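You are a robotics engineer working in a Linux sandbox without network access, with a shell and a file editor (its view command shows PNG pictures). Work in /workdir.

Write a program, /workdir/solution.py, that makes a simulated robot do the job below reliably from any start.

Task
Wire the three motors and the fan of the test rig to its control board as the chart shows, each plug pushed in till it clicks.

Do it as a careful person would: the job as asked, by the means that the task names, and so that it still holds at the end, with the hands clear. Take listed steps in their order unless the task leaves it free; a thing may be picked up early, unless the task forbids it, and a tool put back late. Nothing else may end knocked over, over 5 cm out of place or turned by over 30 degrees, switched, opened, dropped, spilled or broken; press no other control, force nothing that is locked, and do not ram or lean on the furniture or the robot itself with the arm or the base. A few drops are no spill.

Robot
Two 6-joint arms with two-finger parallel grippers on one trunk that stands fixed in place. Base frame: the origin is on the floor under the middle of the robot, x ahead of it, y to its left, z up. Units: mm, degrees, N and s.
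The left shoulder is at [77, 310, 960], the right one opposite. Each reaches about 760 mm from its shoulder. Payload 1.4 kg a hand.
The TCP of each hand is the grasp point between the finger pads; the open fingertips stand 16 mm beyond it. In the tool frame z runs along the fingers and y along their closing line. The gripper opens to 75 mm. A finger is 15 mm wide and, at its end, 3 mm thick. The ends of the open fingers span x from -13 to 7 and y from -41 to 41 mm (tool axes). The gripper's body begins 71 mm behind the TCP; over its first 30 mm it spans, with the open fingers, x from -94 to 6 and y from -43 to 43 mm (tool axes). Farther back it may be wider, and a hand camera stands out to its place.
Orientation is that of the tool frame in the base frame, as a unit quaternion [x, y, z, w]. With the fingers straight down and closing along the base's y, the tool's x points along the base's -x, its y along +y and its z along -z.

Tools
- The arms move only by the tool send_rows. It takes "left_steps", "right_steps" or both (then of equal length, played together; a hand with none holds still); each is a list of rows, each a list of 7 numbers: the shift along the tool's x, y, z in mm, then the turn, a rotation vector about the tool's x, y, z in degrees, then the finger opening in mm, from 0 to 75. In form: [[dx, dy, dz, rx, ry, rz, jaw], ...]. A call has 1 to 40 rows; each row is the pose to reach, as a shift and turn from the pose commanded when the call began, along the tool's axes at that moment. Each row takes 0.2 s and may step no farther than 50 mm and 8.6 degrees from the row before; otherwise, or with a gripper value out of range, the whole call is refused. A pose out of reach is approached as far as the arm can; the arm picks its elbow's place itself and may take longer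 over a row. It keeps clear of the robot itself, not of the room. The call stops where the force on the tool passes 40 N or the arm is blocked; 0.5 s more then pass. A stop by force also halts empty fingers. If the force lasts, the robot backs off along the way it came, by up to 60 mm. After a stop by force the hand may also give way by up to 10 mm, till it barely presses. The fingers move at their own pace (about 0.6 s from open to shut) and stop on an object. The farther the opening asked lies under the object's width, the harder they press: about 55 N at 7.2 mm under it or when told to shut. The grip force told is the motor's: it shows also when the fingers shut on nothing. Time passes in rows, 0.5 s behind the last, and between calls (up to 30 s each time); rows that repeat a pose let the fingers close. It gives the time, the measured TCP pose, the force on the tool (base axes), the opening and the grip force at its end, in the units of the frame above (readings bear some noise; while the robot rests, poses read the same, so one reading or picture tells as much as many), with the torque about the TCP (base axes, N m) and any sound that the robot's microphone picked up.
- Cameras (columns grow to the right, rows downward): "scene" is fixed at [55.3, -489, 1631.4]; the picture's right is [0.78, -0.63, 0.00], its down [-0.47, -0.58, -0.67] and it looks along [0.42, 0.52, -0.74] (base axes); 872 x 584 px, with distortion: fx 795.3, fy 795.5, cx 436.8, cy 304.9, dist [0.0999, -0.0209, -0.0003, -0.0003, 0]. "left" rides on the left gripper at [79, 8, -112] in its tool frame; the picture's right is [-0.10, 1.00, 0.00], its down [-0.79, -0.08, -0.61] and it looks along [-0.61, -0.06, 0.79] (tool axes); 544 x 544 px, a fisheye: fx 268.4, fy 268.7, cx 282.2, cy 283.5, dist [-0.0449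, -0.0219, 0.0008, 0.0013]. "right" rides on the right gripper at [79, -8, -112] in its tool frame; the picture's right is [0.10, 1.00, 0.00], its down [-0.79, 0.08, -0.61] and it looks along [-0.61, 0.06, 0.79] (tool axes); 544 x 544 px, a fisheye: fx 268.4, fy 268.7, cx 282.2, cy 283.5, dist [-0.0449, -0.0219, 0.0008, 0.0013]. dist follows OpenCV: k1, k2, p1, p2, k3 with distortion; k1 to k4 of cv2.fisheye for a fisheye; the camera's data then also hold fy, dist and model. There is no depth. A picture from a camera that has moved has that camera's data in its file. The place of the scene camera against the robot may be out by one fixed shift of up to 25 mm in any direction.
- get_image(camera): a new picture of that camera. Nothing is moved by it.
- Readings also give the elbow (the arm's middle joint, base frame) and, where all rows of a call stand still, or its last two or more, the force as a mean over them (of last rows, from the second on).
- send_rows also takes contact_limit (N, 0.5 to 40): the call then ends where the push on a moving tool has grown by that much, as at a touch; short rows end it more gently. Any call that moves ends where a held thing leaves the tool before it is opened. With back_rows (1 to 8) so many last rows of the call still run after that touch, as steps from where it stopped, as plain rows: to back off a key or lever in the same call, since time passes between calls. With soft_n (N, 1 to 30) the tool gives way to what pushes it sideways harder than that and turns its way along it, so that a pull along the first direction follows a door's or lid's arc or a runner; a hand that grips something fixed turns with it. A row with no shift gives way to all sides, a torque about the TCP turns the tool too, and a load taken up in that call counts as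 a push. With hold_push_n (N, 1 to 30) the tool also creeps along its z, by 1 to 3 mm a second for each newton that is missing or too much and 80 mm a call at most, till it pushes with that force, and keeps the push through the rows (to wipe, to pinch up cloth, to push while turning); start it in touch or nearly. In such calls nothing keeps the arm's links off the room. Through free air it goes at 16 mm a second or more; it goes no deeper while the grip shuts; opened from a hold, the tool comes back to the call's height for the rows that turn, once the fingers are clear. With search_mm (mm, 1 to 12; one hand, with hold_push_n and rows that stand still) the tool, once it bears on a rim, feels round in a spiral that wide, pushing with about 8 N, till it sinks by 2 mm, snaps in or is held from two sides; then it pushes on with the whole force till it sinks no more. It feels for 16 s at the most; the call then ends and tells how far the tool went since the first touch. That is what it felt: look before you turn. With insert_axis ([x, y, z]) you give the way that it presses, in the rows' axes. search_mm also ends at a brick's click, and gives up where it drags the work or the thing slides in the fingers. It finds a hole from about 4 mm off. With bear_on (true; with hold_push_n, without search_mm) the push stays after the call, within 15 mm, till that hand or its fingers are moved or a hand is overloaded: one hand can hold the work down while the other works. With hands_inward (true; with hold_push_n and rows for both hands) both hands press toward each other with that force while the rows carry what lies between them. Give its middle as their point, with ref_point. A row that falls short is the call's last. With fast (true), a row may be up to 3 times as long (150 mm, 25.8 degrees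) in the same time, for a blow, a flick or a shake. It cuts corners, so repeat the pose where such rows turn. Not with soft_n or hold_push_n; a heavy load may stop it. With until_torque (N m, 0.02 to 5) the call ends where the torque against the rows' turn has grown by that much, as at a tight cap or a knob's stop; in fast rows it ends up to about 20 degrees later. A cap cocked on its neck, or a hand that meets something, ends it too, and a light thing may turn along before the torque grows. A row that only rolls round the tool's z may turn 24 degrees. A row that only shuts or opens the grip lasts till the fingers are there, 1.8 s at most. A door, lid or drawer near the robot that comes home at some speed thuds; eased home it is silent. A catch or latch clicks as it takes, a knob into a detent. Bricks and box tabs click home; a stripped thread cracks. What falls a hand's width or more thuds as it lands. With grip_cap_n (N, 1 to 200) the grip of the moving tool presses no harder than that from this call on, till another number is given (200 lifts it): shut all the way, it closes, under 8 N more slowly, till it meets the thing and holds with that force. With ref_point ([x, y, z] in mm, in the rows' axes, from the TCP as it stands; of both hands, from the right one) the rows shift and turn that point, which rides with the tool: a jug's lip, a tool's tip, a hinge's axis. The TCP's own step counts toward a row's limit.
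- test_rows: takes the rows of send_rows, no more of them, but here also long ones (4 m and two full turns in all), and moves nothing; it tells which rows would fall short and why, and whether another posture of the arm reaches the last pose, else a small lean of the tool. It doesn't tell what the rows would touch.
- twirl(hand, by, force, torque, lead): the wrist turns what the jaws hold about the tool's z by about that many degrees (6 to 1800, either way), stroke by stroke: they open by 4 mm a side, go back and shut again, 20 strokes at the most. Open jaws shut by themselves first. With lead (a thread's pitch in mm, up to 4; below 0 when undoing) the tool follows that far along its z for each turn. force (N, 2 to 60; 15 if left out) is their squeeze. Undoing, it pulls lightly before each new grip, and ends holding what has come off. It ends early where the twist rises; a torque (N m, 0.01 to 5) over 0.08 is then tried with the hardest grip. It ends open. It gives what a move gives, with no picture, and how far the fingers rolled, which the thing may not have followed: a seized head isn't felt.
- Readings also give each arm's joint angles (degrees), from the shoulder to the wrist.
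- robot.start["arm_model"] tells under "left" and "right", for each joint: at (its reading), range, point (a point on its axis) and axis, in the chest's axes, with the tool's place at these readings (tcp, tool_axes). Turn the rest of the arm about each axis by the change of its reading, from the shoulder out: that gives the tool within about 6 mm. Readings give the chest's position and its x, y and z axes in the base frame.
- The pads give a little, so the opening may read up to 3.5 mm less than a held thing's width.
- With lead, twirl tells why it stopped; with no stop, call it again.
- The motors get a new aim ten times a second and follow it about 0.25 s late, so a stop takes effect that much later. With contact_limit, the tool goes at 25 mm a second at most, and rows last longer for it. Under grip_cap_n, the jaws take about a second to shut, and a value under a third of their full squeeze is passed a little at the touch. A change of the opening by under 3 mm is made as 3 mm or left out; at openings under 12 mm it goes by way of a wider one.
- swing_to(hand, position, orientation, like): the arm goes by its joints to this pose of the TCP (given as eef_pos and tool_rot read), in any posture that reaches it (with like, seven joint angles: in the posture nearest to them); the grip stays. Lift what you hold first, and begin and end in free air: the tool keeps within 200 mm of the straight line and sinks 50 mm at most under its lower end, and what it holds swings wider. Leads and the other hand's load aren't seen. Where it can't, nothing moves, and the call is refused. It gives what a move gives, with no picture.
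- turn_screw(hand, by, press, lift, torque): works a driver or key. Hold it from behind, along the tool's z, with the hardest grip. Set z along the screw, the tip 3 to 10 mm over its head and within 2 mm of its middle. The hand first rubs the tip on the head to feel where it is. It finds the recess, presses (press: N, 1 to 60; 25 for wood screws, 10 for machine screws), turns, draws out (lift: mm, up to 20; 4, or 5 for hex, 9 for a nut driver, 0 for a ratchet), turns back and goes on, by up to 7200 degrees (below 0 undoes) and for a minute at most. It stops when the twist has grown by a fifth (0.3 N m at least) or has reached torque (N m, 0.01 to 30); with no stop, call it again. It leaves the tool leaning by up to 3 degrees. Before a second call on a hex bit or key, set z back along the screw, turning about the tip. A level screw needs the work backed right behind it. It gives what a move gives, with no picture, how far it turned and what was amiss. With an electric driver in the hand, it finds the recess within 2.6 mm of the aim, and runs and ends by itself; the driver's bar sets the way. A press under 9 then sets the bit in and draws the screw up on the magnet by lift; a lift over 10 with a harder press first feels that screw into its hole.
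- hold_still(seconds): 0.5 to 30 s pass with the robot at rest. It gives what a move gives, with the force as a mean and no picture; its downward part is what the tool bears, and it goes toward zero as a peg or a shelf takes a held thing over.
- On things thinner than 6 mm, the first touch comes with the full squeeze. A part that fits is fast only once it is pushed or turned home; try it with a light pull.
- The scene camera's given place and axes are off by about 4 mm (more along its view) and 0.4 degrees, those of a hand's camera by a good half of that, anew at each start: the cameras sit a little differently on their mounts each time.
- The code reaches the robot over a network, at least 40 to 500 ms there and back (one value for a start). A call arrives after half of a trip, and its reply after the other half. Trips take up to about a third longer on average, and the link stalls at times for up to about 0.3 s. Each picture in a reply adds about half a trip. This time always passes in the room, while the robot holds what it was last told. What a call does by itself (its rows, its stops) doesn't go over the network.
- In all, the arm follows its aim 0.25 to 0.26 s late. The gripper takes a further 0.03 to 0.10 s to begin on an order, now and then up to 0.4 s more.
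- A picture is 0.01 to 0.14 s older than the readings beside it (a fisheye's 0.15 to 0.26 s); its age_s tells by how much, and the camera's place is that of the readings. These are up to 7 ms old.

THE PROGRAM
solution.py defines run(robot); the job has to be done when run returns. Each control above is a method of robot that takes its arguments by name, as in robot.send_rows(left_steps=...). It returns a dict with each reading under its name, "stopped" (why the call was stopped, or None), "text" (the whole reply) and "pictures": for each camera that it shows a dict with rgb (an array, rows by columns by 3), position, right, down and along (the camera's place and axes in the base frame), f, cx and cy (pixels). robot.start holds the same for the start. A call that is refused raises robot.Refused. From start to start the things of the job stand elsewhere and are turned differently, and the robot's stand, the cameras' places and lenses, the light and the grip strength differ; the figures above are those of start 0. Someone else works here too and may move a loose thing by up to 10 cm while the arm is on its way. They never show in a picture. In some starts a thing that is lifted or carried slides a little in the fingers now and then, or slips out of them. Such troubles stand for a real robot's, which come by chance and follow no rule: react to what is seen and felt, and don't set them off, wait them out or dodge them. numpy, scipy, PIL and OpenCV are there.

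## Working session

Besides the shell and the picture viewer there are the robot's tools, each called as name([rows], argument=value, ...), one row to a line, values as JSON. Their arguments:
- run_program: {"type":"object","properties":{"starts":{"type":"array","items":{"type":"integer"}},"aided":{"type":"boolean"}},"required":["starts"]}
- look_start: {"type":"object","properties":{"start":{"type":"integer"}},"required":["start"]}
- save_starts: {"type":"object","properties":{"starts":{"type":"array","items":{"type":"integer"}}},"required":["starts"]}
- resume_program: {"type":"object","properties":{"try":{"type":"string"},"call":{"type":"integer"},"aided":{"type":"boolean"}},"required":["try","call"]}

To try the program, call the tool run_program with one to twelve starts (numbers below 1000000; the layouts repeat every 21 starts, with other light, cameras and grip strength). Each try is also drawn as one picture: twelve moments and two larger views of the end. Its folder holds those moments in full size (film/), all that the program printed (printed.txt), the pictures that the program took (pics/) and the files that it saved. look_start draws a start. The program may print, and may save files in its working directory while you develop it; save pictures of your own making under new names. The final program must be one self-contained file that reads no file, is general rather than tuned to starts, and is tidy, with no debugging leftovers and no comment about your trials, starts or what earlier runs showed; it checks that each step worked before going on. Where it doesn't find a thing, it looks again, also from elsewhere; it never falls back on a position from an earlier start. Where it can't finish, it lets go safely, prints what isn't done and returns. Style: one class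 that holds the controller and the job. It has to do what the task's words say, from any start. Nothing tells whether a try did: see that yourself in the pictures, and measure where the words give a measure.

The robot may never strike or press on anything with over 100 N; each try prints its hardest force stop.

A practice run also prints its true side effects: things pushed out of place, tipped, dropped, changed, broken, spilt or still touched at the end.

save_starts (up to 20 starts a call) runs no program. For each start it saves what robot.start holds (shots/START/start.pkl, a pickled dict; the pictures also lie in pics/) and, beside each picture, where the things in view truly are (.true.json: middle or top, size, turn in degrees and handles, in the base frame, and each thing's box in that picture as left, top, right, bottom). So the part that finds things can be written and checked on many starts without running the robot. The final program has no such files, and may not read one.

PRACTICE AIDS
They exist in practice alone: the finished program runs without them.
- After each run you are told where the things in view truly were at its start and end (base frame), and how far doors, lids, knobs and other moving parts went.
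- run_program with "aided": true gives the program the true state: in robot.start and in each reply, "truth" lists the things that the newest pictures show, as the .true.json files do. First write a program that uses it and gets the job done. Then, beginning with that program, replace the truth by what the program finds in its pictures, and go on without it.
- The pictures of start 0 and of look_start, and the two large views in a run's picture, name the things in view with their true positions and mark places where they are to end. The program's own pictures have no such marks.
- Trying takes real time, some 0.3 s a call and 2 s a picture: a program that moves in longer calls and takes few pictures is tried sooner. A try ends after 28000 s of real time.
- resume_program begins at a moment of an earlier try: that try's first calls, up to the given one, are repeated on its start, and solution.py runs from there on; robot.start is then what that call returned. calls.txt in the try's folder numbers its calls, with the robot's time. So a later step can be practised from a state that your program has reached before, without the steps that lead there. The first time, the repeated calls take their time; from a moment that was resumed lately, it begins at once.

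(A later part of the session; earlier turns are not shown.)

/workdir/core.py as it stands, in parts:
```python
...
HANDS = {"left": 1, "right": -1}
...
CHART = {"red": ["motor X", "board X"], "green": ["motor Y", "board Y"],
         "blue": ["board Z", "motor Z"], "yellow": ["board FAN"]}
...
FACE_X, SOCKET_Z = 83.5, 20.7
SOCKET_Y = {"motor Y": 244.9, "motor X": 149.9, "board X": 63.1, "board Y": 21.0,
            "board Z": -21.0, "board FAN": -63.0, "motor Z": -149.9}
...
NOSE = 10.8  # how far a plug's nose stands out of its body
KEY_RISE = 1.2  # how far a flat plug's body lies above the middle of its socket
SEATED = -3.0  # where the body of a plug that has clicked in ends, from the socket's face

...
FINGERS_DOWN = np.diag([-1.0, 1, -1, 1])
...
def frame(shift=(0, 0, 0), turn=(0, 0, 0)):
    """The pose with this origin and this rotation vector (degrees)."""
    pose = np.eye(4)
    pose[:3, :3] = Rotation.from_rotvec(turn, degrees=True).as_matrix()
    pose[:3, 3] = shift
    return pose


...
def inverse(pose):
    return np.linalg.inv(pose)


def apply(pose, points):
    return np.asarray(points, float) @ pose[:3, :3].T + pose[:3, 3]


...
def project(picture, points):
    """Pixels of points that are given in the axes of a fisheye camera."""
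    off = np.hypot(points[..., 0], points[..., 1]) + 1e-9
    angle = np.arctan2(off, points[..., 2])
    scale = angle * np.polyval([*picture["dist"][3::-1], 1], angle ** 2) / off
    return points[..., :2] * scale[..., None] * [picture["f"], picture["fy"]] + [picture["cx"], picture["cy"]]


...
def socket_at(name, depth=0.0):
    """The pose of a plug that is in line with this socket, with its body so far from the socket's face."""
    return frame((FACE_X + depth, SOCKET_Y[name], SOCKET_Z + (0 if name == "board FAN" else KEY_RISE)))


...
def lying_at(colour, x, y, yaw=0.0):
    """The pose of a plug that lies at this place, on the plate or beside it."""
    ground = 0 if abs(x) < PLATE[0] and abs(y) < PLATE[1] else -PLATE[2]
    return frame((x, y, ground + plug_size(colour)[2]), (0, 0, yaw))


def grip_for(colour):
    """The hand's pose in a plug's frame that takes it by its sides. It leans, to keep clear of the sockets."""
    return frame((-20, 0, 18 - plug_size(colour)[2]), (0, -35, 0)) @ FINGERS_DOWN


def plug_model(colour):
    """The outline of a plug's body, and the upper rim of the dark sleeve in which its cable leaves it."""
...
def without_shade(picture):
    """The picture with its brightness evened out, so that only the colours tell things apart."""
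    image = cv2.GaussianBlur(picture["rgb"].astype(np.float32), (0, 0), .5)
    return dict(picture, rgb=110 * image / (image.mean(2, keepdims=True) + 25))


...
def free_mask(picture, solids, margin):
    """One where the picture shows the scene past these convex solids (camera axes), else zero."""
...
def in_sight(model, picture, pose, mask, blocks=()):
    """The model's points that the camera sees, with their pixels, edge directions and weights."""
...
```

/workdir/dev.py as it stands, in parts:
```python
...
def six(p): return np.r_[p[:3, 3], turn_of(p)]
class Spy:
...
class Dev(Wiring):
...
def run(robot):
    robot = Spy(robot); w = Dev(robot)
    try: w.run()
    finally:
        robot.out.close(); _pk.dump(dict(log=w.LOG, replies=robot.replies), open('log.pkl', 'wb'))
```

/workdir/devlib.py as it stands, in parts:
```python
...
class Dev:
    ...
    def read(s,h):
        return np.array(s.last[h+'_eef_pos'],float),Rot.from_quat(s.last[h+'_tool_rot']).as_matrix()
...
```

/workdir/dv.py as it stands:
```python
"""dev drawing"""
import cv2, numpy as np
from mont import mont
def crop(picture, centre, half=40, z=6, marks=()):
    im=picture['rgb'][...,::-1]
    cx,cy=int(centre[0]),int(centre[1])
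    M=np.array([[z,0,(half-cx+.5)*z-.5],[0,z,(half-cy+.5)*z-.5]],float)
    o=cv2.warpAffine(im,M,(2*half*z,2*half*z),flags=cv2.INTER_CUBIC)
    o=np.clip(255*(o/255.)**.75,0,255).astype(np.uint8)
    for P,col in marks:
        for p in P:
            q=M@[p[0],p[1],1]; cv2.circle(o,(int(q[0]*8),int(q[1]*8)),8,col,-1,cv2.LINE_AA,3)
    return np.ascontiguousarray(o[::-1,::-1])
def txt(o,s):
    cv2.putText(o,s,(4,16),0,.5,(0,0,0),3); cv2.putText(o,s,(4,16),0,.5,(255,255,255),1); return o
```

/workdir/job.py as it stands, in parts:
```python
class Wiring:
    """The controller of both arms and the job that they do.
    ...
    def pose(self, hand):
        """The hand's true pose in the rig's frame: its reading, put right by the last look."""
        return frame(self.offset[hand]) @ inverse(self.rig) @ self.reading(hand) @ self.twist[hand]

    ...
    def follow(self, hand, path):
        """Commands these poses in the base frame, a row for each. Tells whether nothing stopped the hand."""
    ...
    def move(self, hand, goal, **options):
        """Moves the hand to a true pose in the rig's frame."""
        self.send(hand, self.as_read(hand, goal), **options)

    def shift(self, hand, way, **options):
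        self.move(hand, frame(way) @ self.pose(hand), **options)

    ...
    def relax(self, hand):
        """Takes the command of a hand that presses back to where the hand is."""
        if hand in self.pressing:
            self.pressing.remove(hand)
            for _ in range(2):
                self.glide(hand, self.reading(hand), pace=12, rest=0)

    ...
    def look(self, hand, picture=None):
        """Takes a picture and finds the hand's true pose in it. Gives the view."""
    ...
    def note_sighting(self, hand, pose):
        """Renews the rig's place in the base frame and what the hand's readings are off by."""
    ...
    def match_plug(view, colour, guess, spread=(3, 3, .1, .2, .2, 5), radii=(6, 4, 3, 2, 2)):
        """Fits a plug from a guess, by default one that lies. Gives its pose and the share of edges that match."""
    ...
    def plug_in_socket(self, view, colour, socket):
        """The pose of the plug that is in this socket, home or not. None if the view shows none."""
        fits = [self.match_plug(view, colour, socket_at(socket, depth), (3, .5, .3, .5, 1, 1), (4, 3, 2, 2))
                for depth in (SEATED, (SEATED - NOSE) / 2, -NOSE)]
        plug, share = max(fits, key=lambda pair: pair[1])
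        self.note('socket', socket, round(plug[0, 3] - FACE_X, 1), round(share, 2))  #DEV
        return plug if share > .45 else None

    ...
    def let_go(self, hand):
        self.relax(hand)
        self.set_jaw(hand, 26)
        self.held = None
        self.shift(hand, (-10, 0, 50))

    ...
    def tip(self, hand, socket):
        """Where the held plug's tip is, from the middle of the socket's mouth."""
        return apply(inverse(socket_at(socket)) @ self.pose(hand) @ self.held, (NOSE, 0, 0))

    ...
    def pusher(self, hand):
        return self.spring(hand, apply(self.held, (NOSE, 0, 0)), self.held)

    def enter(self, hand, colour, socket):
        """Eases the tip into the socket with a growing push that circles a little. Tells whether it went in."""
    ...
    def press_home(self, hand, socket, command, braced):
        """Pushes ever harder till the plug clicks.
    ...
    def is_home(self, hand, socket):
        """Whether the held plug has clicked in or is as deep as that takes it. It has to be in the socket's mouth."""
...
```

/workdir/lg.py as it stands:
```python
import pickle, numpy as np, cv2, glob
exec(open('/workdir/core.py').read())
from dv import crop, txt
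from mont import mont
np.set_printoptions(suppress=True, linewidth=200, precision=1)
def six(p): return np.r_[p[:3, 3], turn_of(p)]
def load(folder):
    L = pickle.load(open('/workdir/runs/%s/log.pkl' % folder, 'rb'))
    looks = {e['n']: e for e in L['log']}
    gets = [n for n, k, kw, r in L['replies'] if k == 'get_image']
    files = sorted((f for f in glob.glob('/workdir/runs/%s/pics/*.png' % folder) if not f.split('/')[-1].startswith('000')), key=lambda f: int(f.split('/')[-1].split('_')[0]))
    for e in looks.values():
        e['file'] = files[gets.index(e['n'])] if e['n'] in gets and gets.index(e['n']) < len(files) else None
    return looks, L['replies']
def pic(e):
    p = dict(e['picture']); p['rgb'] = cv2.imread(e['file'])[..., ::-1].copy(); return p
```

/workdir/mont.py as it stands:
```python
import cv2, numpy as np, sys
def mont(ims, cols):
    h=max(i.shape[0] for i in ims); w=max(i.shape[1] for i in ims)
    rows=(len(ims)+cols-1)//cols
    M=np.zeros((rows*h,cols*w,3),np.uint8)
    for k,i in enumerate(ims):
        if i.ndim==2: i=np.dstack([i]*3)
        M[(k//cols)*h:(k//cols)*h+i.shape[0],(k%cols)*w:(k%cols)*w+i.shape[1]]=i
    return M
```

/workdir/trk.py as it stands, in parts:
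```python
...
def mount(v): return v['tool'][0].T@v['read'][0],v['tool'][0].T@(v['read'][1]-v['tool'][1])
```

View /workdir/view/a.png

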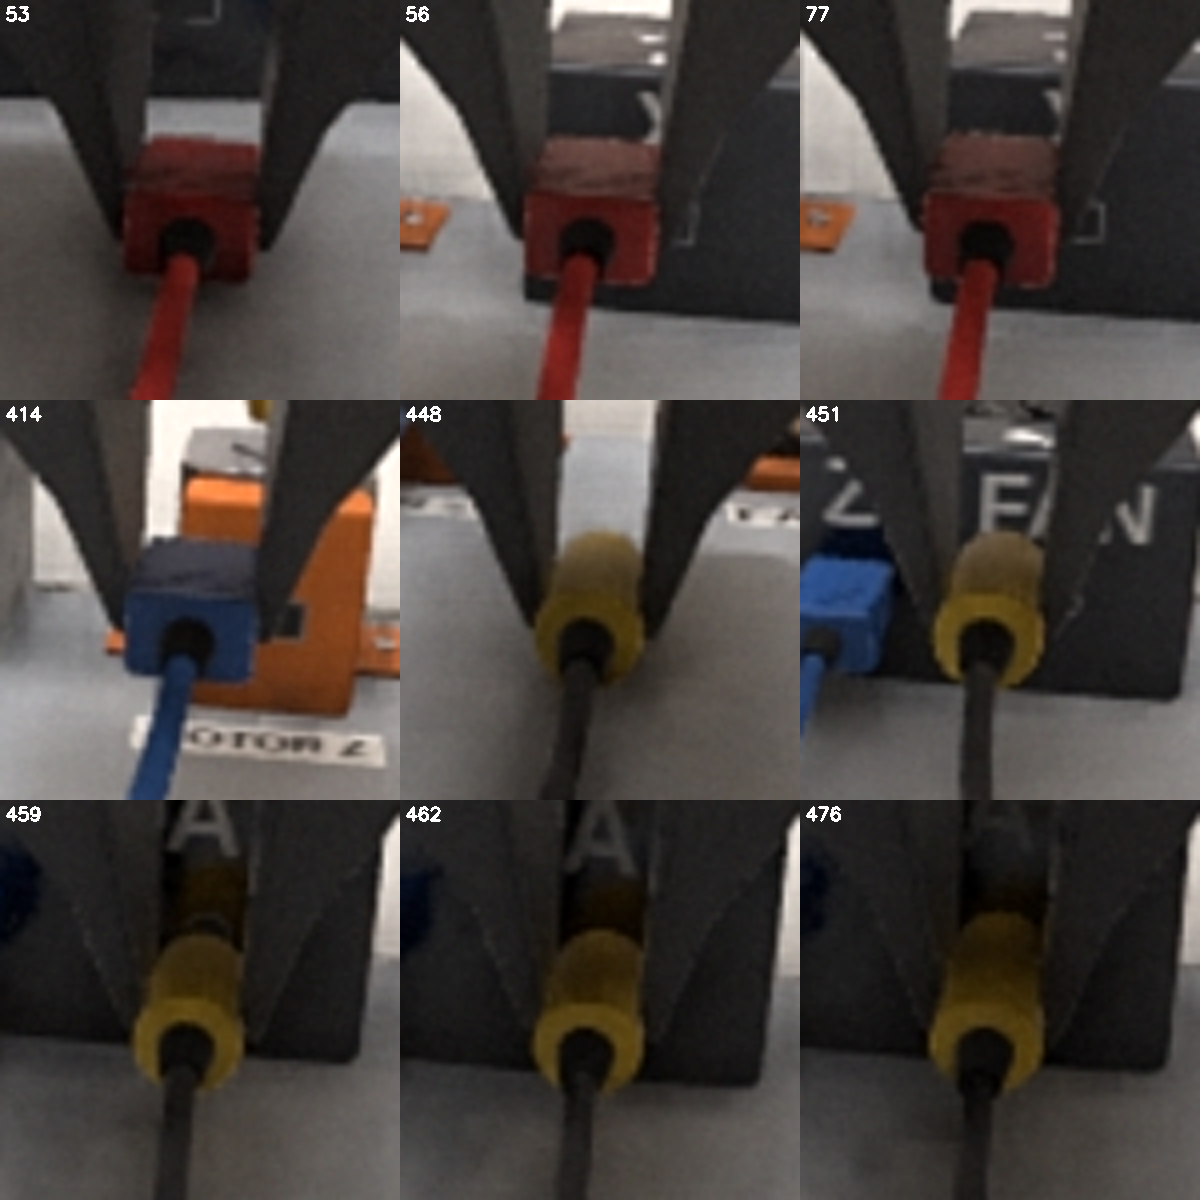

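```bash
cd /workdir && cat exp.py; sed -n '1,200p' e1.py | head -50; sed -n '434,440p' runs/018_start3/calls.txt | cut -c1-200
```

```text
# ---- experiment ----
def restore(robot, folder, n, start):
    L = _pk.load(open('/workdir/runs/%s/log.pkl' % folder, 'rb'))
    s0 = _pk.load(open('/workdir/shots/%d/start.pkl' % start, 'rb'))
    rep = [r for k, _, _, r in L['replies'] if k <= n and 'left_eef_pos' in r][-1]
    robot.start = dict(s0); robot.start.update(rep)
    w = Dev(robot)
    for e in L['log']:
        if e['n'] <= n and e['seen'] is not None:
            w.reply = [r for k, _, _, r in L['replies'] if k <= e['n'] and 'left_eef_pos' in r][-1]
            w.mount[e['hand']] = e['mount']; w.aim[e['hand']] = e['aim']
            w.note_sighting(e['hand'], inverse(e['mount'] @ e['seen']))
            if e['held'] is not None: w.held = e['held']; w.working = e['hand']
            w.plugged = e['plugged']; w.colour = e['colour']
    w.reply = rep
    return w, L
def ik(model, pose, q):
    q = np.array(q, float)
    for _ in range(30):
        tool, J = arm_at(model, q); tool = frame((0, 0, 960)) @ tool
        d = np.r_[(pose - tool)[:3, 3] / 1000, np.radians(turn_of(pose @ inverse(tool)))]
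        q += np.degrees(np.clip(np.linalg.pinv(J) @ d, -.2, .2))
    return q
def run(robot):
    robot = Spy(robot)
    w, L = restore(robot, '011_start2', 166, 2)
    w.jaw = {'left': 0, 'right': 0}
    H, O, S = 'left', 'right', 'motor Y'
    models = robot.start['arm_model']
    def both(paths, **o):
        kw = {}
        for h, path in paths.items():
            ways = [inverse(w.aim[h]) @ p for p in path]
            kw[h + '_steps'] = [[*map(float, a[:3, 3]), *map(float, turn_of(a)), 0.0] for a in ways]
        w.reply = robot.send_rows(**kw, **o)
        for h, path in paths.items(): w.aim[h] = path[-1]
        if w.reply['stopped']:
            for h in HANDS: w.aim[h] = w.reading(h)
        return not w.reply['stopped']
    def tell(tag, look=True):
        r = w.reply
        if look: w.look(H)
        q = np.array(r[H + '_joint angles']); dq = ik(models[H], w.aim[H], q) - ik(models[H], w.reading(H), q)
        lag = inverse(w.reading(H)) @ w.aim[H]
        print(tag, 'tip', w.tip(H, S), six(w.pose(H) @ w.held)[3:], 'F', r.get(H + '_mean force', r[H + '_contact_force']), '%.1f' % dq[4], r[H + '_ft_torque'], r[H + '_eef_pos'], (r['stopped'] or '')[:50], r.get('heard'))
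    # touch down with the holder
    w.nudge(O, frame((0, 0, -22)) @ w.pose(O), pace=5)
    e0 = [e for e in L['log'] if e['n'] == 158][0]; r0 = [r for k, _, _, r in L['replies'] if k == 157][0]
    base = {H: e0['aim'], O: w.aim[O]}; ang = {H: np.array(r0[H + '_joint angles']), O: np.array(w.reply[O + '_joint angles'])}
    Ro = inverse(w.pose(O))[:3, :3]
    def push(F): return base[H] @ w.strain(H, ang[H], apply(w.held, (NOSE, 0, 0)), w.held[:3, :3] @ F)
    def hold(F): return base[O] @ w.strain(O, ang[O], (5, 0, 16), Ro @ F)
    cur = [np.array([6., 0, 0]), np.zeros(3)]
    def to(F, G, rest=3):
        F, G = np.array(F, float), np.array(G, float)
        n = int(max(abs(F - cur[0]).max(), abs(G - cur[1]).max() / 2) / 2) + 1
        ks = list(np.linspace(0, 1, n + 1)[1:]) + [1] * rest
        ok = both({H: [push(cur[0] + k * (F - cur[0])) for k in ks], O: [hold(cur[1] + k * (G - cur[1])) for k in ks]})
        cur[:] = [F, G] if ok else [np.zeros(3), np.zeros(3)]
        return ok
    EXPERIMENT(locals())
def EXPERIMENT(v):
    to, tell, w = v['to'], v['tell'], v['w']
    G = (0, 0, 0)
    v['base']['right'] = frame((0, 0, 30)) @ v['base']['right']
    to((6, 0, 0), G)
    for f in (16, 18, 19, 20, 21, 22, 23, 24, 25, 26, 27, 28, 29, 30):
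        ok = to((f, 0, -DOWN(f)), G); tell('%d' % f, look=False)
        if not ok or w.reply.get('heard') or w.reply['left_eef_pos'][0] > 495: break
    to((0, 0, 0), (0, 0, 0))
DOWN = lambda f: .6 * f
434 473.0 s send_rows
435 474.2 s send_rows
436 474.4 s get_image
437 476.5 s send_rows
438 476.6 s get_image
439 478.8 s send_rows
440 479.0 s get_image
```

```bash
cd /workdir && cat > res.py <<'EOF'

# ---- experiment ----
def restore(robot, folder, n, start):
    L = _pk.load(open('/workdir/runs/%s/log.pkl' % folder, 'rb'))
    s0 = _pk.load(open('/workdir/shots/%d/start.pkl' % start, 'rb')) if 'start' not in L else L['start']
    rep = [r for k, _, _, r in L['replies'] if k <= n and 'left_eef_pos' in r][-1]
    robot.start = dict(s0); robot.start.update(rep)
    w = Dev(robot)
    for e in L['log']:
        if e['n'] <= n and e['seen'] is not None:
            w.reply = [r for k, _, _, r in L['replies'] if k <= e['n'] and 'left_eef_pos' in r][-1]
            w.mount[e['hand']] = e['mount']; w.aim[e['hand']] = e['aim']
            w.note_sighting(e['hand'], inverse(e['mount'] @ e['seen']))
            w.held = e['held']; w.working = e['hand']; w.last = e
            w.plugged = e['plugged']; w.colour = e['colour']
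    w.reply = rep
    for h in HANDS:
        rows = [kw[h + '_steps'] for k, _, kw, r in L['replies'] if k <= n and h + '_steps' in kw]
        w.jaw[h] = rows[-1][-1][6]
    if w.held is not None: w.grip = grip_for(w.colour); w.taken_from = lying_at(w.colour, 20, w.pose(w.working)[1, 3])
    return w, L
def run(robot):
    robot = Spy(robot)
    w, L = restore(robot, *RESUME)
    try: EXPERIMENT(w, L)
    finally:
        robot.out.close(); _pk.dump(dict(log=w.LOG, replies=robot.replies, start=robot.start), open('log.pkl', 'wb'))
EOF
sed -i "s/_pk.dump(dict(log=w.LOG, replies=robot.replies), open/_pk.dump(dict(log=w.LOG, replies=robot.replies, start={k: v for k, v in robot.start.items() if k != 'truth'}), open/" dev.py
cat > e1.py <<'EOF'
RESUME = ('018_start3', 459, 3)
def EXPERIMENT(w, L):
    H, S = 'right', 'board FAN'
    w.held = [e for e in L['log'] if e['n'] == 451][0]['held']
    w.shift(H, np.array([-3, .9, 0]) - w.tip(H, S), pace=1.5); w.look(H); print(w.tip(H, S), six(w.pose(H) @ w.held)[3:])
    w.shift(H, - w.tip(H, S), pace=1.5, rest=0)
    c = w.pusher(H)
    last = 0
    for f in (3, 6, 9, 12, 14, 16, 18, 20, 22, 23, 24, 25, 26, 27):
        ok = w.follow(H, [c((p, 0, 0)) for p in ((f + last) / 2, f, f, f, f)]); last = f
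        w.look(H)
        print(f, w.tip(H, S), six(w.pose(H) @ w.held)[3:], w.reply['right_mean force'] if 'right_mean force' in w.reply else w.reply['right_contact_force'], w.reply['right_eef_pos'], w.clicked)
        if w.clicked or not ok: break
    w.let_go(H); print(w.plug_in_socket(w.look(H), 'yellow', S))
EOF
cat core.py job.py dev.py res.py e1.py > solution.py
```

```text
(no output)
```

resume_program(try="018_start3", call=459)

```text
start 3: the program ran to its end; ended at 524 s after 26 calls; force stops 0; side effects: none; picture: runs/019_start3/film.png
truly, at the start (base frame, mm): green lead middle [301.0, 95.0, 757.0]; green plug middle [397.0, 145.0, 760.0], turned -90.0 degrees; green plug middle [397.0, 45.0, 760.0], turned -90.0 degrees; red lead middle [301.0, -60.0, 757.0]; red plug middle [397.0, -10.0, 760.0], turned -90.0 degrees; red plug middle [397.0, -110.0, 760.0], turned -90.0 degrees; blue lead middle [301.0, -215.0, 757.0]; blue plug middle [397.0, -165.0, 760.0], turned -90.0 degrees; blue plug middle [397.0, -265.0, 760.0], turned -90.0 degrees; fan lead middle [339.0, -400.0, 756.0]; yellow plug middle [398.0, -340.0, 761.0], turned -90.0 degrees; test rig middle [385.0, -140.0, 782.0], turned -90.0 degrees; wiring chart middle [650.0, -175.0, 873.0], turned -89.0 degrees
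truly, at the end (base frame, mm): green lead middle [377.0, -7.0, 769.0]; green plug middle [458.0, 104.0, 776.0], turned -88.0 degrees; green plug middle [457.0, -119.0, 776.0], turned -92.0 degrees; red lead middle [361.0, -33.0, 764.0]; red plug middle [458.0, 10.0, 776.0], turned -91.0 degrees; red plug middle [458.0, -77.0, 776.0], turned -90.0 degrees; blue lead middle [363.0, -226.0, 764.0]; blue plug middle [457.0, -161.0, 776.0], turned -89.0 degrees; blue plug middle [458.0, -290.0, 776.0], turned -90.0 degrees; fan lead middle [371.0, -312.0, 761.0]; yellow plug middle [457.0, -203.0, 777.0], turned -91.0 degrees; test rig middle [385.0, -140.0, 782.0], turned -90.0 degrees; wiring chart middle [650.0, -175.0, 873.0], turned -89.0 degrees
[-4.3 -0.5 -2.6] [-0.3  0.1 -0.1]
3 [-1.3 -0.  -0.2] [-0.4 -0.   0. ] [-1.72, 0.09, -3.06] [438.7, -203.2, 786.4] False
6 [0.7 0.  0.5] [-0.1 -0.3 -0.1] [-3.0, 0.29, -3.8] [441.4, -203.1, 787.4] False
9 [ 2.  -0.   0.6] [-0.1 -0.8 -0.1] [-5.6, -0.05, -3.48] [443.5, -203.2, 787.7] False
12 [ 3.3 -0.   1.1] [ 0.  -1.1 -0.1] [-8.42, 0.68, -3.2] [445.4, -203.5, 788.4] False
14 [ 3.9 -0.   1.5] [-0.  -1.3 -0.2] [-10.87, -0.32, -2.72] [446.5, -203.3, 789.0] False
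16 [5.8 0.  2.4] [-0.2 -1.6 -0.4] [-10.57, -0.38, -6.19] [448.8, -203.3, 790.3] False
18 [5.9 0.  2.5] [-0.2 -1.6 -0.4] [-13.69, 0.09, -3.54] [449.5, -203.4, 790.4] False
20 [6.1 0.  2.6] [-0.1 -1.7 -0.4] [-14.5, 0.36, -4.43] [450.2, -203.8, 790.9] False
22 [7.  0.1 2.8] [-0.  -1.9 -0.4] [-15.63, 0.64, -5.87] [451.4, -203.7, 791.1] True
None
```

```bash
cd /workdir && tail -3 runs/019_start3/trace.txt; ls runs/019_start3/pics | tail -4; cat > v1.py <<'EOF'
from lg import *
import sys
exec(open('/workdir/job.py').read().split('def run(robot)')[0])
ims = []
for folder, ns in (('019_start3', None), ('018_start3', (479, 488, 438))):
    looks, replies = load(folder)
    for n in ns or sorted(looks)[-3:]:
        e = looks[n]; p = pic(e)
        c = project(p, apply(e['seen'], (75, -63, 22)))
        ims.append(txt(crop(p, c, 40, 5), '%s %d' % (folder, n)))
        view = dict(picture=p, colours=without_shade(p), seen=e['seen'], mask=free_mask(p, [], 2))
        for z in (0, 2):
            pl, sh = Wiring.match_plug(view, 'yellow', frame((0, 0, z)) @ socket_at('board FAN', -3), (3, 1, 3, .5, 3, 2), (4, 3, 2, 2))
            print(folder, n, six(pl), round(sh, 2))
cv2.imwrite('view/a.png', mont(ims, 3))
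EOF
python v1.py
```

```text
20 !! send_rows None snap
26 0.87 socket board FAN -0.1 0.38
527_right.json
527_right.png
533_right.json
533_right.png
019_start3 19 [ 79.8 -62.4  23.    0.   -0.4   0.2] 0.77
019_start3 19 [ 79.3 -62.4  23.2   0.   -0.4   0.2] 0.81
019_start3 21 [ 80.3 -62.3  23.    0.   -0.2   0.3] 0.77
019_start3 21 [ 79.9 -62.3  23.2   0.   -0.2   0.3] 0.76
019_start3 26 [ 80.5 -63.   20.7   0.    0.    0. ] 0.0
019_start3 26 [ 80.5 -63.   22.7   0.    0.    0. ] 0.0
018_start3 479 [ 78.5 -62.5  21.7  -0.   -2.    0. ] 0.38
018_start3 479 [ 77.8 -62.3  22.1  -0.   -1.5   0.4] 0.48
018_start3 488 [ 79.8 -63.4  20.3   0.   -0.4   0.1] 0.38
018_start3 488 [ 79.4 -62.8  22.2  -0.    0.5   0.3] 0.35
018_start3 438 [ 80.5 -63.   20.7   0.   -0.    0. ] 0.0
018_start3 438 [ 80.5 -63.   22.7   0.   -0.    0. ] 0.0
```

View /workdir/view/a.png

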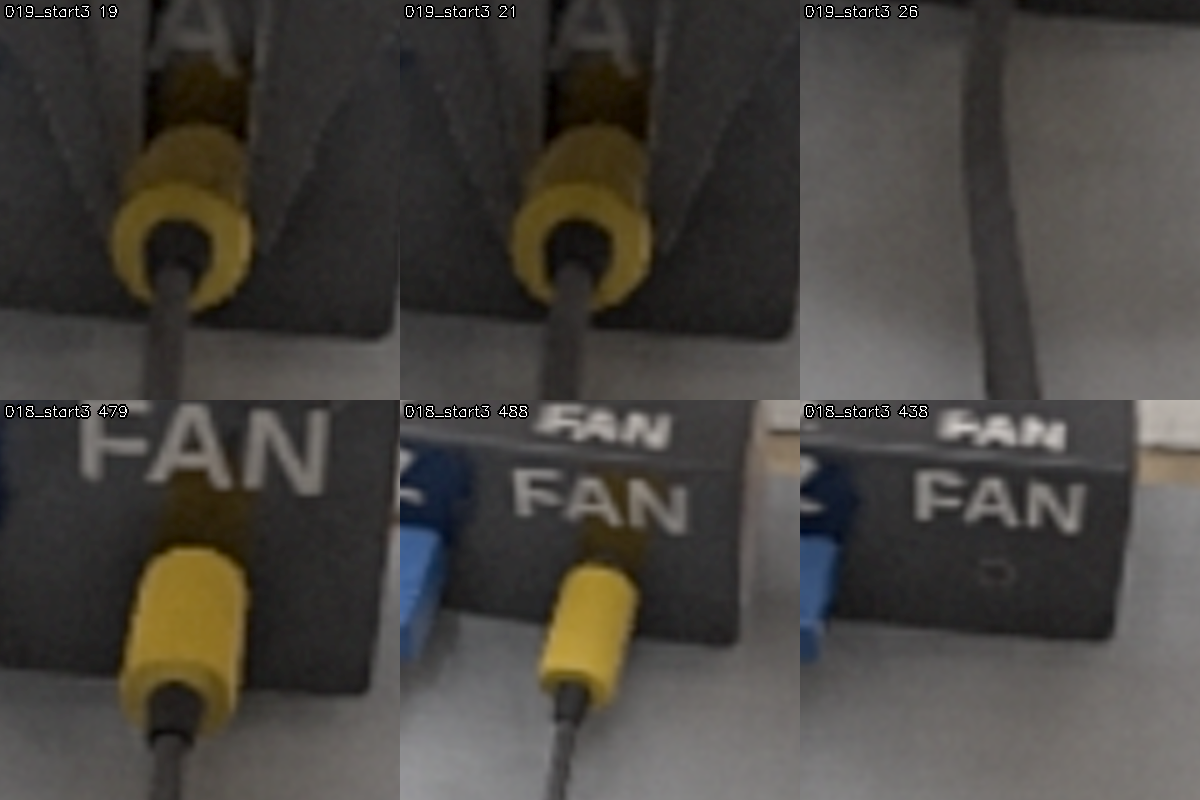

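```bash
cd /workdir && python - <<'EOF'
c = open('core.py').read()
c = c.replace("KEY_RISE = 1.2  # how far a flat plug's body lies above the middle of its socket\n", "PLUG_Z = 22.0  # the height of a plug's axis in its socket\n")
c = c.replace("""SOCKET_Y[name], SOCKET_Z + (0 if name == "board FAN" else KEY_RISE)))""", "SOCKET_Y[name], PLUG_Z))")
open('core.py', 'w').write(c)
l = open('lg.py').read()
l = l.replace("    for e in looks.values():\n", "    files = files[-len(gets):]\n    for e in looks.values():\n")
open('lg.py', 'w').write(l)
EOF
cat > e1.py <<'EOF'
RESUME = ('018_start3', 459, 3)
def EXPERIMENT(w, L):
    H, S = 'right', 'board FAN'
    w.held = [e for e in L['log'] if e['n'] == 451][0]['held']
    w.shift(H, np.array([-8, 2.4, 0]) - w.tip(H, S), pace=1.5); w.look(H); print(w.tip(H, S), six(w.pose(H) @ w.held)[3:])
    w.shift(H, np.array([-3, .9, 0]) - w.tip(H, S), pace=1.5); w.look(H); print(w.tip(H, S), six(w.pose(H) @ w.held)[3:])
    w.shift(H, - w.tip(H, S), pace=1.5, rest=0)
    c = w.enter(H, 'yellow', S)
    w.press_home(H, S, c, False)
    w.relax(H); w.is_home(H, S)
    w.let_go(H); w.look(H)
    for y in (-63, 40, 200, -150):
        w.move(H, frame((60, y, 110), (0, -5, 0)) @ FINGERS_DOWN, rest=2); w.look(H); print(y, w.share)
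EOF
cat core.py job.py dev.py res.py e1.py > solution.py
```

```text
(no output)
```

resume_program(try="018_start3", call=459)

```text
start 3: the program ran to its end; ended at 527 s after 24 calls; force stops 0; side effects: none; picture: runs/020_start3/film.png
truly, at the start (base frame, mm): green lead middle [301.0, 95.0, 757.0]; green plug middle [397.0, 145.0, 760.0], turned -90.0 degrees; green plug middle [397.0, 45.0, 760.0], turned -90.0 degrees; red lead middle [301.0, -60.0, 757.0]; red plug middle [397.0, -10.0, 760.0], turned -90.0 degrees; red plug middle [397.0, -110.0, 760.0], turned -90.0 degrees; blue lead middle [301.0, -215.0, 757.0]; blue plug middle [397.0, -165.0, 760.0], turned -90.0 degrees; blue plug middle [397.0, -265.0, 760.0], turned -90.0 degrees; fan lead middle [339.0, -400.0, 756.0]; yellow plug middle [398.0, -340.0, 761.0], turned -90.0 degrees; test rig middle [385.0, -140.0, 782.0], turned -90.0 degrees; wiring chart middle [650.0, -175.0, 873.0], turned -89.0 degrees
truly, at the end (base frame, mm): green lead middle [377.0, -7.0, 769.0]; green plug middle [458.0, 104.0, 776.0], turned -88.0 degrees; green plug middle [457.0, -119.0, 776.0], turned -92.0 degrees; red lead middle [361.0, -33.0, 764.0]; red plug middle [458.0, 10.0, 776.0], turned -91.0 degrees; red plug middle [458.0, -77.0, 776.0], turned -90.0 degrees; blue lead middle [363.0, -226.0, 764.0]; blue plug middle [457.0, -161.0, 776.0], turned -89.0 degrees; blue plug middle [458.0, -290.0, 776.0], turned -90.0 degrees; fan lead middle [371.0, -312.0, 760.0]; yellow plug middle [458.0, -203.0, 777.0], turned -91.0 degrees; test rig middle [385.0, -140.0, 782.0], turned -90.0 degrees; wiring chart middle [650.0, -175.0, 873.0], turned -89.0 degrees
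[-6.7  0.8 -2.2] [-0.2 -0.2  0.1]
[-5.8  1.2 -0.8] [-0.2  0.1  0.1]
10 RESULT board FAN right  18 True
13 TIP [8.  0.  0.9] True
-63 0.9194982593437702
40 0.9314375370668935
200 0.8621095889637099
-150 0.851111394326865
```

```bash
cd /workdir && cat runs/020_start3/trace.txt
```

```text
7 0.81 enter [ 3.1 -0.   1. ] [ 0.  -1.1 -0.1] [-7.3, 1.8, -1.2]
8 0.81 push 14 1.3 [-8.93, -0.03, -1.35] False
9 0.81 push 16 3.4 [-10.96, -0.11, -1.4] False
10 !! send_rows None snap
10 0.81 push 18 6.2 [-11.66, -0.1, -2.45] True
10 0.81 RESULT board FAN right  18 True
13 0.86 TIP [8.  0.  0.9] True
```

```bash
cd /workdir && cat > v1.py <<'EOF'
from lg import *
import sys
exec(open('/workdir/job.py').read().split('def run(robot)')[0])
ims = []
COL = {s: c for c, ss in CHART.items() for s in ss}
looks, replies = load('020_start3')
for n in sorted(looks)[-4:]:
    e = looks[n]; p = pic(e)
    cam = inverse(e['seen'])[:3, 3]
    for S, y in SOCKET_Y.items():
        if abs(y - cam[1]) > 70: continue
        view = dict(picture=p, colours=without_shade(p), seen=e['seen'], mask=free_mask(p, [], 2))
        fits = [Wiring.match_plug(view, COL[S], socket_at(S, d), (3, .5, .3, .5, 1, 1), (4, 3, 2, 2)) for d in (-2, -6, -10)]
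        print(n, S, [(round(pl[0, 3] - FACE_X, 1), round(sh, 2)) for pl, sh in fits])
        pl, sh = max(fits, key=lambda a: a[1])
        part = in_sight(plug_model(COL[S]), p, e['seen'] @ pl, view['mask'])
        c = project(p, apply(e['seen'], (70, y, 22)))
        ims.append(txt(crop(p, c, 30, 5, [(part['pixel'][::2], (255, 255, 255))]), '%s %d' % (S, n)))
cv2.imwrite('view/a.png', mont(ims, 4))
EOF
python v1.py
```

```text
18 board Z [(np.float64(-3.2), np.float64(0.75)), (np.float64(-3.8), np.float64(0.82)), (np.float64(-9.4), np.float64(0.47))]
18 board FAN [(np.float64(-1.7), np.float64(0.4)), (np.float64(-2.4), np.float64(0.52)), (np.float64(-9.9), np.float64(0.42))]
20 board X [(np.float64(-2.8), np.float64(0.71)), (np.float64(-3.7), np.float64(0.76)), (np.float64(-9.7), np.float64(0.43))]
20 board Y [(np.float64(-2.8), np.float64(0.53)), (np.float64(-3.5), np.float64(0.57)), (np.float64(-9.9), np.float64(0.25))]
20 board Z [(np.float64(-3.1), np.float64(0.67)), (np.float64(-3.4), np.float64(0.71)), (np.float64(-9.6), np.float64(0.36))]
22 motor X [(np.float64(-1.7), np.float64(0.88)), (np.float64(-1.8), np.float64(0.9)), (np.float64(-9.9), np.float64(0.47))]
24 motor Z [(np.float64(-1.5), np.float64(0.89)), (np.float64(-2.1), np.float64(0.94)), (np.float64(-10.0), np.float64(0.49))]
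```

View /workdir/view/a.png

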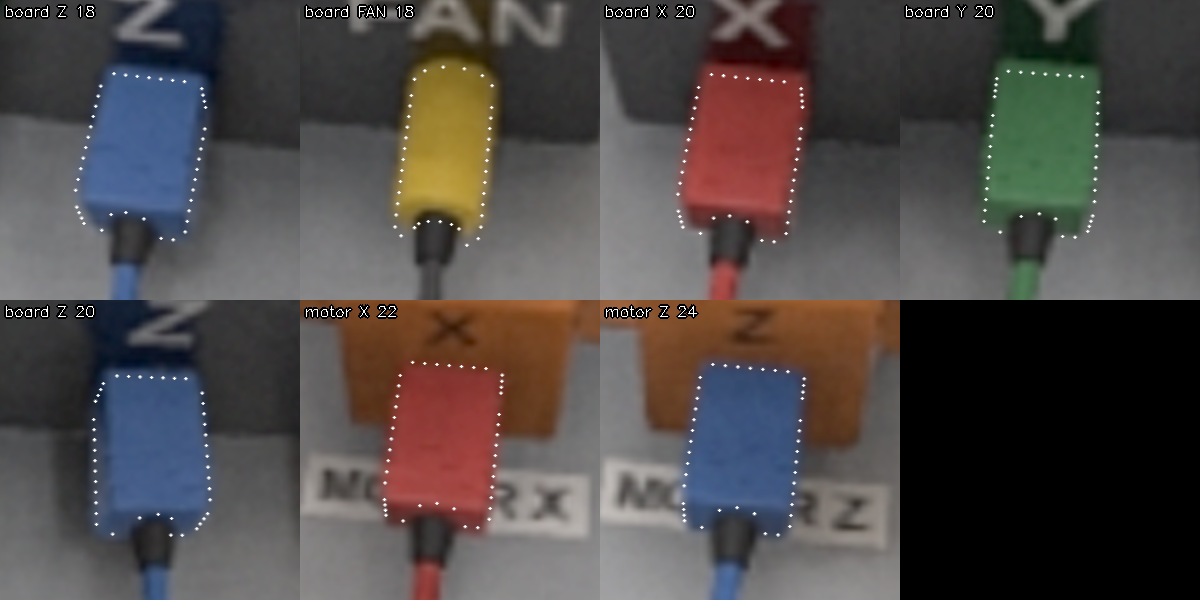

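```bash
cd /workdir && cat > v1.py <<'EOF'
from lg import *
import sys
exec(open('/workdir/job.py').read().split('def run(robot)')[0])
ims = []
COL = {s: c for c, ss in CHART.items() for s in ss}
def go(folder, ns, show=False):
  looks, replies = load(folder)
  for n in ns or sorted(looks)[-4:]:
    e = looks[n]; p = pic(e)
    cam = inverse(e['seen'])[:3, 3]
    for S, y in SOCKET_Y.items():
        if abs(y - cam[1]) > 100: continue
        view = dict(picture=p, colours=p, seen=e['seen'], mask=free_mask(p, [], 2))
        fits = [Wiring.match_plug(view, COL[S], socket_at(S, d), (4, .7, .3, .5, 1, 1.5), (5, 3, 2, 2)) for d in (-2, -6, -10)]
        print(folder, n, S, S in e['plugged'], ['%.1f %.2f' % (pl[0, 3] - FACE_X, sh) for pl, sh in fits], six(max(fits, key=lambda a: a[1])[0])[1:])
        pl, sh = max(fits, key=lambda a: a[1])
        part = in_sight(plug_model(COL[S]), p, e['seen'] @ pl, view['mask'])
        c = project(p, apply(e['seen'], (70, y, 22)))
        if show: ims.append(txt(crop(p, c, 30, 5, [(part['pixel'][::2], (255, 255, 255))]), '%s %d' % (S, n)))
go('020_start3', None, True)
go('018_start3', (6, 43, 438, 479, 483, 486, 488))
cv2.imwrite('view/a.png', mont(ims, 4))
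EOF
python v1.py
```

```text
020_start3 18 board Y True ['-1.9 0.83', '-2.4 0.90', '-10.5 0.44'] [21.2 22.1 -0.  -0.  -0.4]
020_start3 18 board Z True ['-2.4 0.68', '-2.5 0.68', '-11.0 0.37'] [-21.2  22.    0.   -0.1   0.3]
020_start3 18 board FAN False ['-0.6 1.00', '-0.9 1.00', '-7.7 0.65'] [-63.   22.   -0.    0.2  -0.2]
020_start3 18 motor Z True ['-1.6 0.86', '-1.6 0.87', '-10.1 0.44'] [-149.9   22.     0.    -0.1   -0.2]
020_start3 20 board X True ['-1.9 0.90', '-1.9 0.90', '-8.8 0.50'] [62.9 22.   0.  -0.1 -0.4]
020_start3 20 board Y True ['-1.7 0.87', '-1.8 0.90', '-9.6 0.49'] [21.4 22.1  0.1 -0.1 -0.5]
020_start3 20 board Z True ['-2.5 0.64', '-2.6 0.64', '-11.1 0.35'] [-21.4  22.    0.   -0.    0.1]
020_start3 20 board FAN False ['-0.6 0.95', '-1.0 0.94', '-8.0 0.57'] [-63.2  22.   -0.    0.2   0.1]
020_start3 22 motor X True ['-2.2 0.90', '-2.3 0.90', '-10.0 0.52'] [150.   22.   -0.1  -0.1  -0.3]
020_start3 22 board X True ['-2.0 0.83', '-2.3 0.91', '-9.9 0.48'] [63.  22.1  0.  -0.1  0. ]
020_start3 24 board FAN False ['-0.7 0.95', '-1.0 0.89', '-8.4 0.58'] [-62.7  22.    0.    0.3  -0.4]
020_start3 24 motor Z True ['-1.6 0.88', '-2.0 1.00', '-9.2 0.54'] [-150.    22.1   -0.1   -0.1   -0.2]
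018_start3 6 motor X False ['-1.3 0.01', '-10.9 0.19', '-11.2 0.19'] [149.9  22.    0.    0.   -0. ]
018_start3 6 board X False ['-2.0 0.00', '-6.0 0.00', '-10.0 0.00'] [63.1 22.   0.   0.   0. ]
018_start3 6 board Y False ['-2.0 0.00', '-6.0 0.00', '-10.0 0.00'] [21. 22.  0.  0.  0.]
018_start3 43 motor X True ['-2.2 0.79', '-2.5 0.82', '-2.9 0.83'] [149.9  22.1  -0.   -0.1   0.1]
018_start3 43 board X False ['-2.0 0.00', '-6.0 0.00', '-10.0 0.00'] [63.1 22.   0.   0.   0. ]
018_start3 43 board Y False ['-2.0 0.00', '-6.0 0.00', '-10.0 0.00'] [21. 22.  0.  0.  0.]
018_start3 43 board Z False ['-2.0 0.00', '-6.0 0.00', '-10.0 0.00'] [-21.  22.   0.   0.   0.]
018_start3 438 board Y True ['-2.3 0.87', '-3.2 0.88', '-3.5 0.78'] [21.4 22.1  0.  -0.1 -0.3]
018_start3 438 board Z True ['-2.9 0.98', '-3.1 0.98', '-3.5 0.99'] [-21.1  22.1   0.   -0.2   0.1]
018_start3 438 board FAN False ['-2.0 0.00', '-6.0 0.00', '-10.0 0.00'] [-63.  22.   0.   0.   0.]
018_start3 438 motor Z True ['-2.0 0.92', '-2.2 0.92', '-10.1 0.45'] [-150.    22.1   -0.    -0.2   -0.3]
018_start3 479 board Y True ['-2.7 0.77', '-3.2 0.80', '-3.6 0.77'] [20.8 22.1  0.  -0.2 -0.8]
018_start3 479 board Z True ['-3.2 0.76', '-3.4 0.78', '-3.7 0.81'] [-21.7  22.1  -0.   -0.4   0. ]
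018_start3 479 board FAN False ['-7.7 0.90', '-8.1 1.00', '-8.2 1.00'] [-63.1  22.1  -0.   -0.5  -0. ]
018_start3 479 motor Z True ['-2.3 0.83', '-2.5 0.86', '-3.2 0.92'] [-149.5   22.1   -0.    -0.3    0.3]
018_start3 483 motor Y True ['-2.2 0.96', '-2.4 0.99', '-8.1 0.51'] [244.5  22.1  -0.   -0.2   0.3]
018_start3 483 motor X True ['-2.4 0.78', '-2.5 0.79', '-10.5 0.35'] [149.9  22.   -0.   -0.1  -0.3]
018_start3 486 board X True ['-2.1 0.95', '-2.3 0.95', '-9.1 0.48'] [62.7 22.1 -0.  -0.1 -0.3]
018_start3 486 board Y True ['-2.0 0.94', '-2.2 0.95', '-10.2 0.53'] [21.3 22.1  0.1 -0.1 -0. ]
018_start3 486 board Z True ['-2.7 0.66', '-2.9 0.66', '-7.0 0.42'] [-21.7  22.   -0.   -0.1   0.1]
018_start3 486 board FAN True ['-6.6 0.96', '-6.7 0.96', '-6.8 0.96'] [-62.9  22.   -0.   -0.1  -0.5]
018_start3 488 board Z True ['-2.7 0.74', '-2.9 0.75', '-3.6 0.80'] [-21.5  22.    0.   -0.1   0.3]
018_start3 488 board FAN True ['-6.3 1.00', '-6.5 1.00', '-6.7 1.00'] [-63.3  21.9  -0.    0.1   0.2]
018_start3 488 motor Z True ['-1.9 0.89', '-2.1 0.91', '-8.5 0.45'] [-150.3   22.1   -0.    -0.2   -0.3]
```

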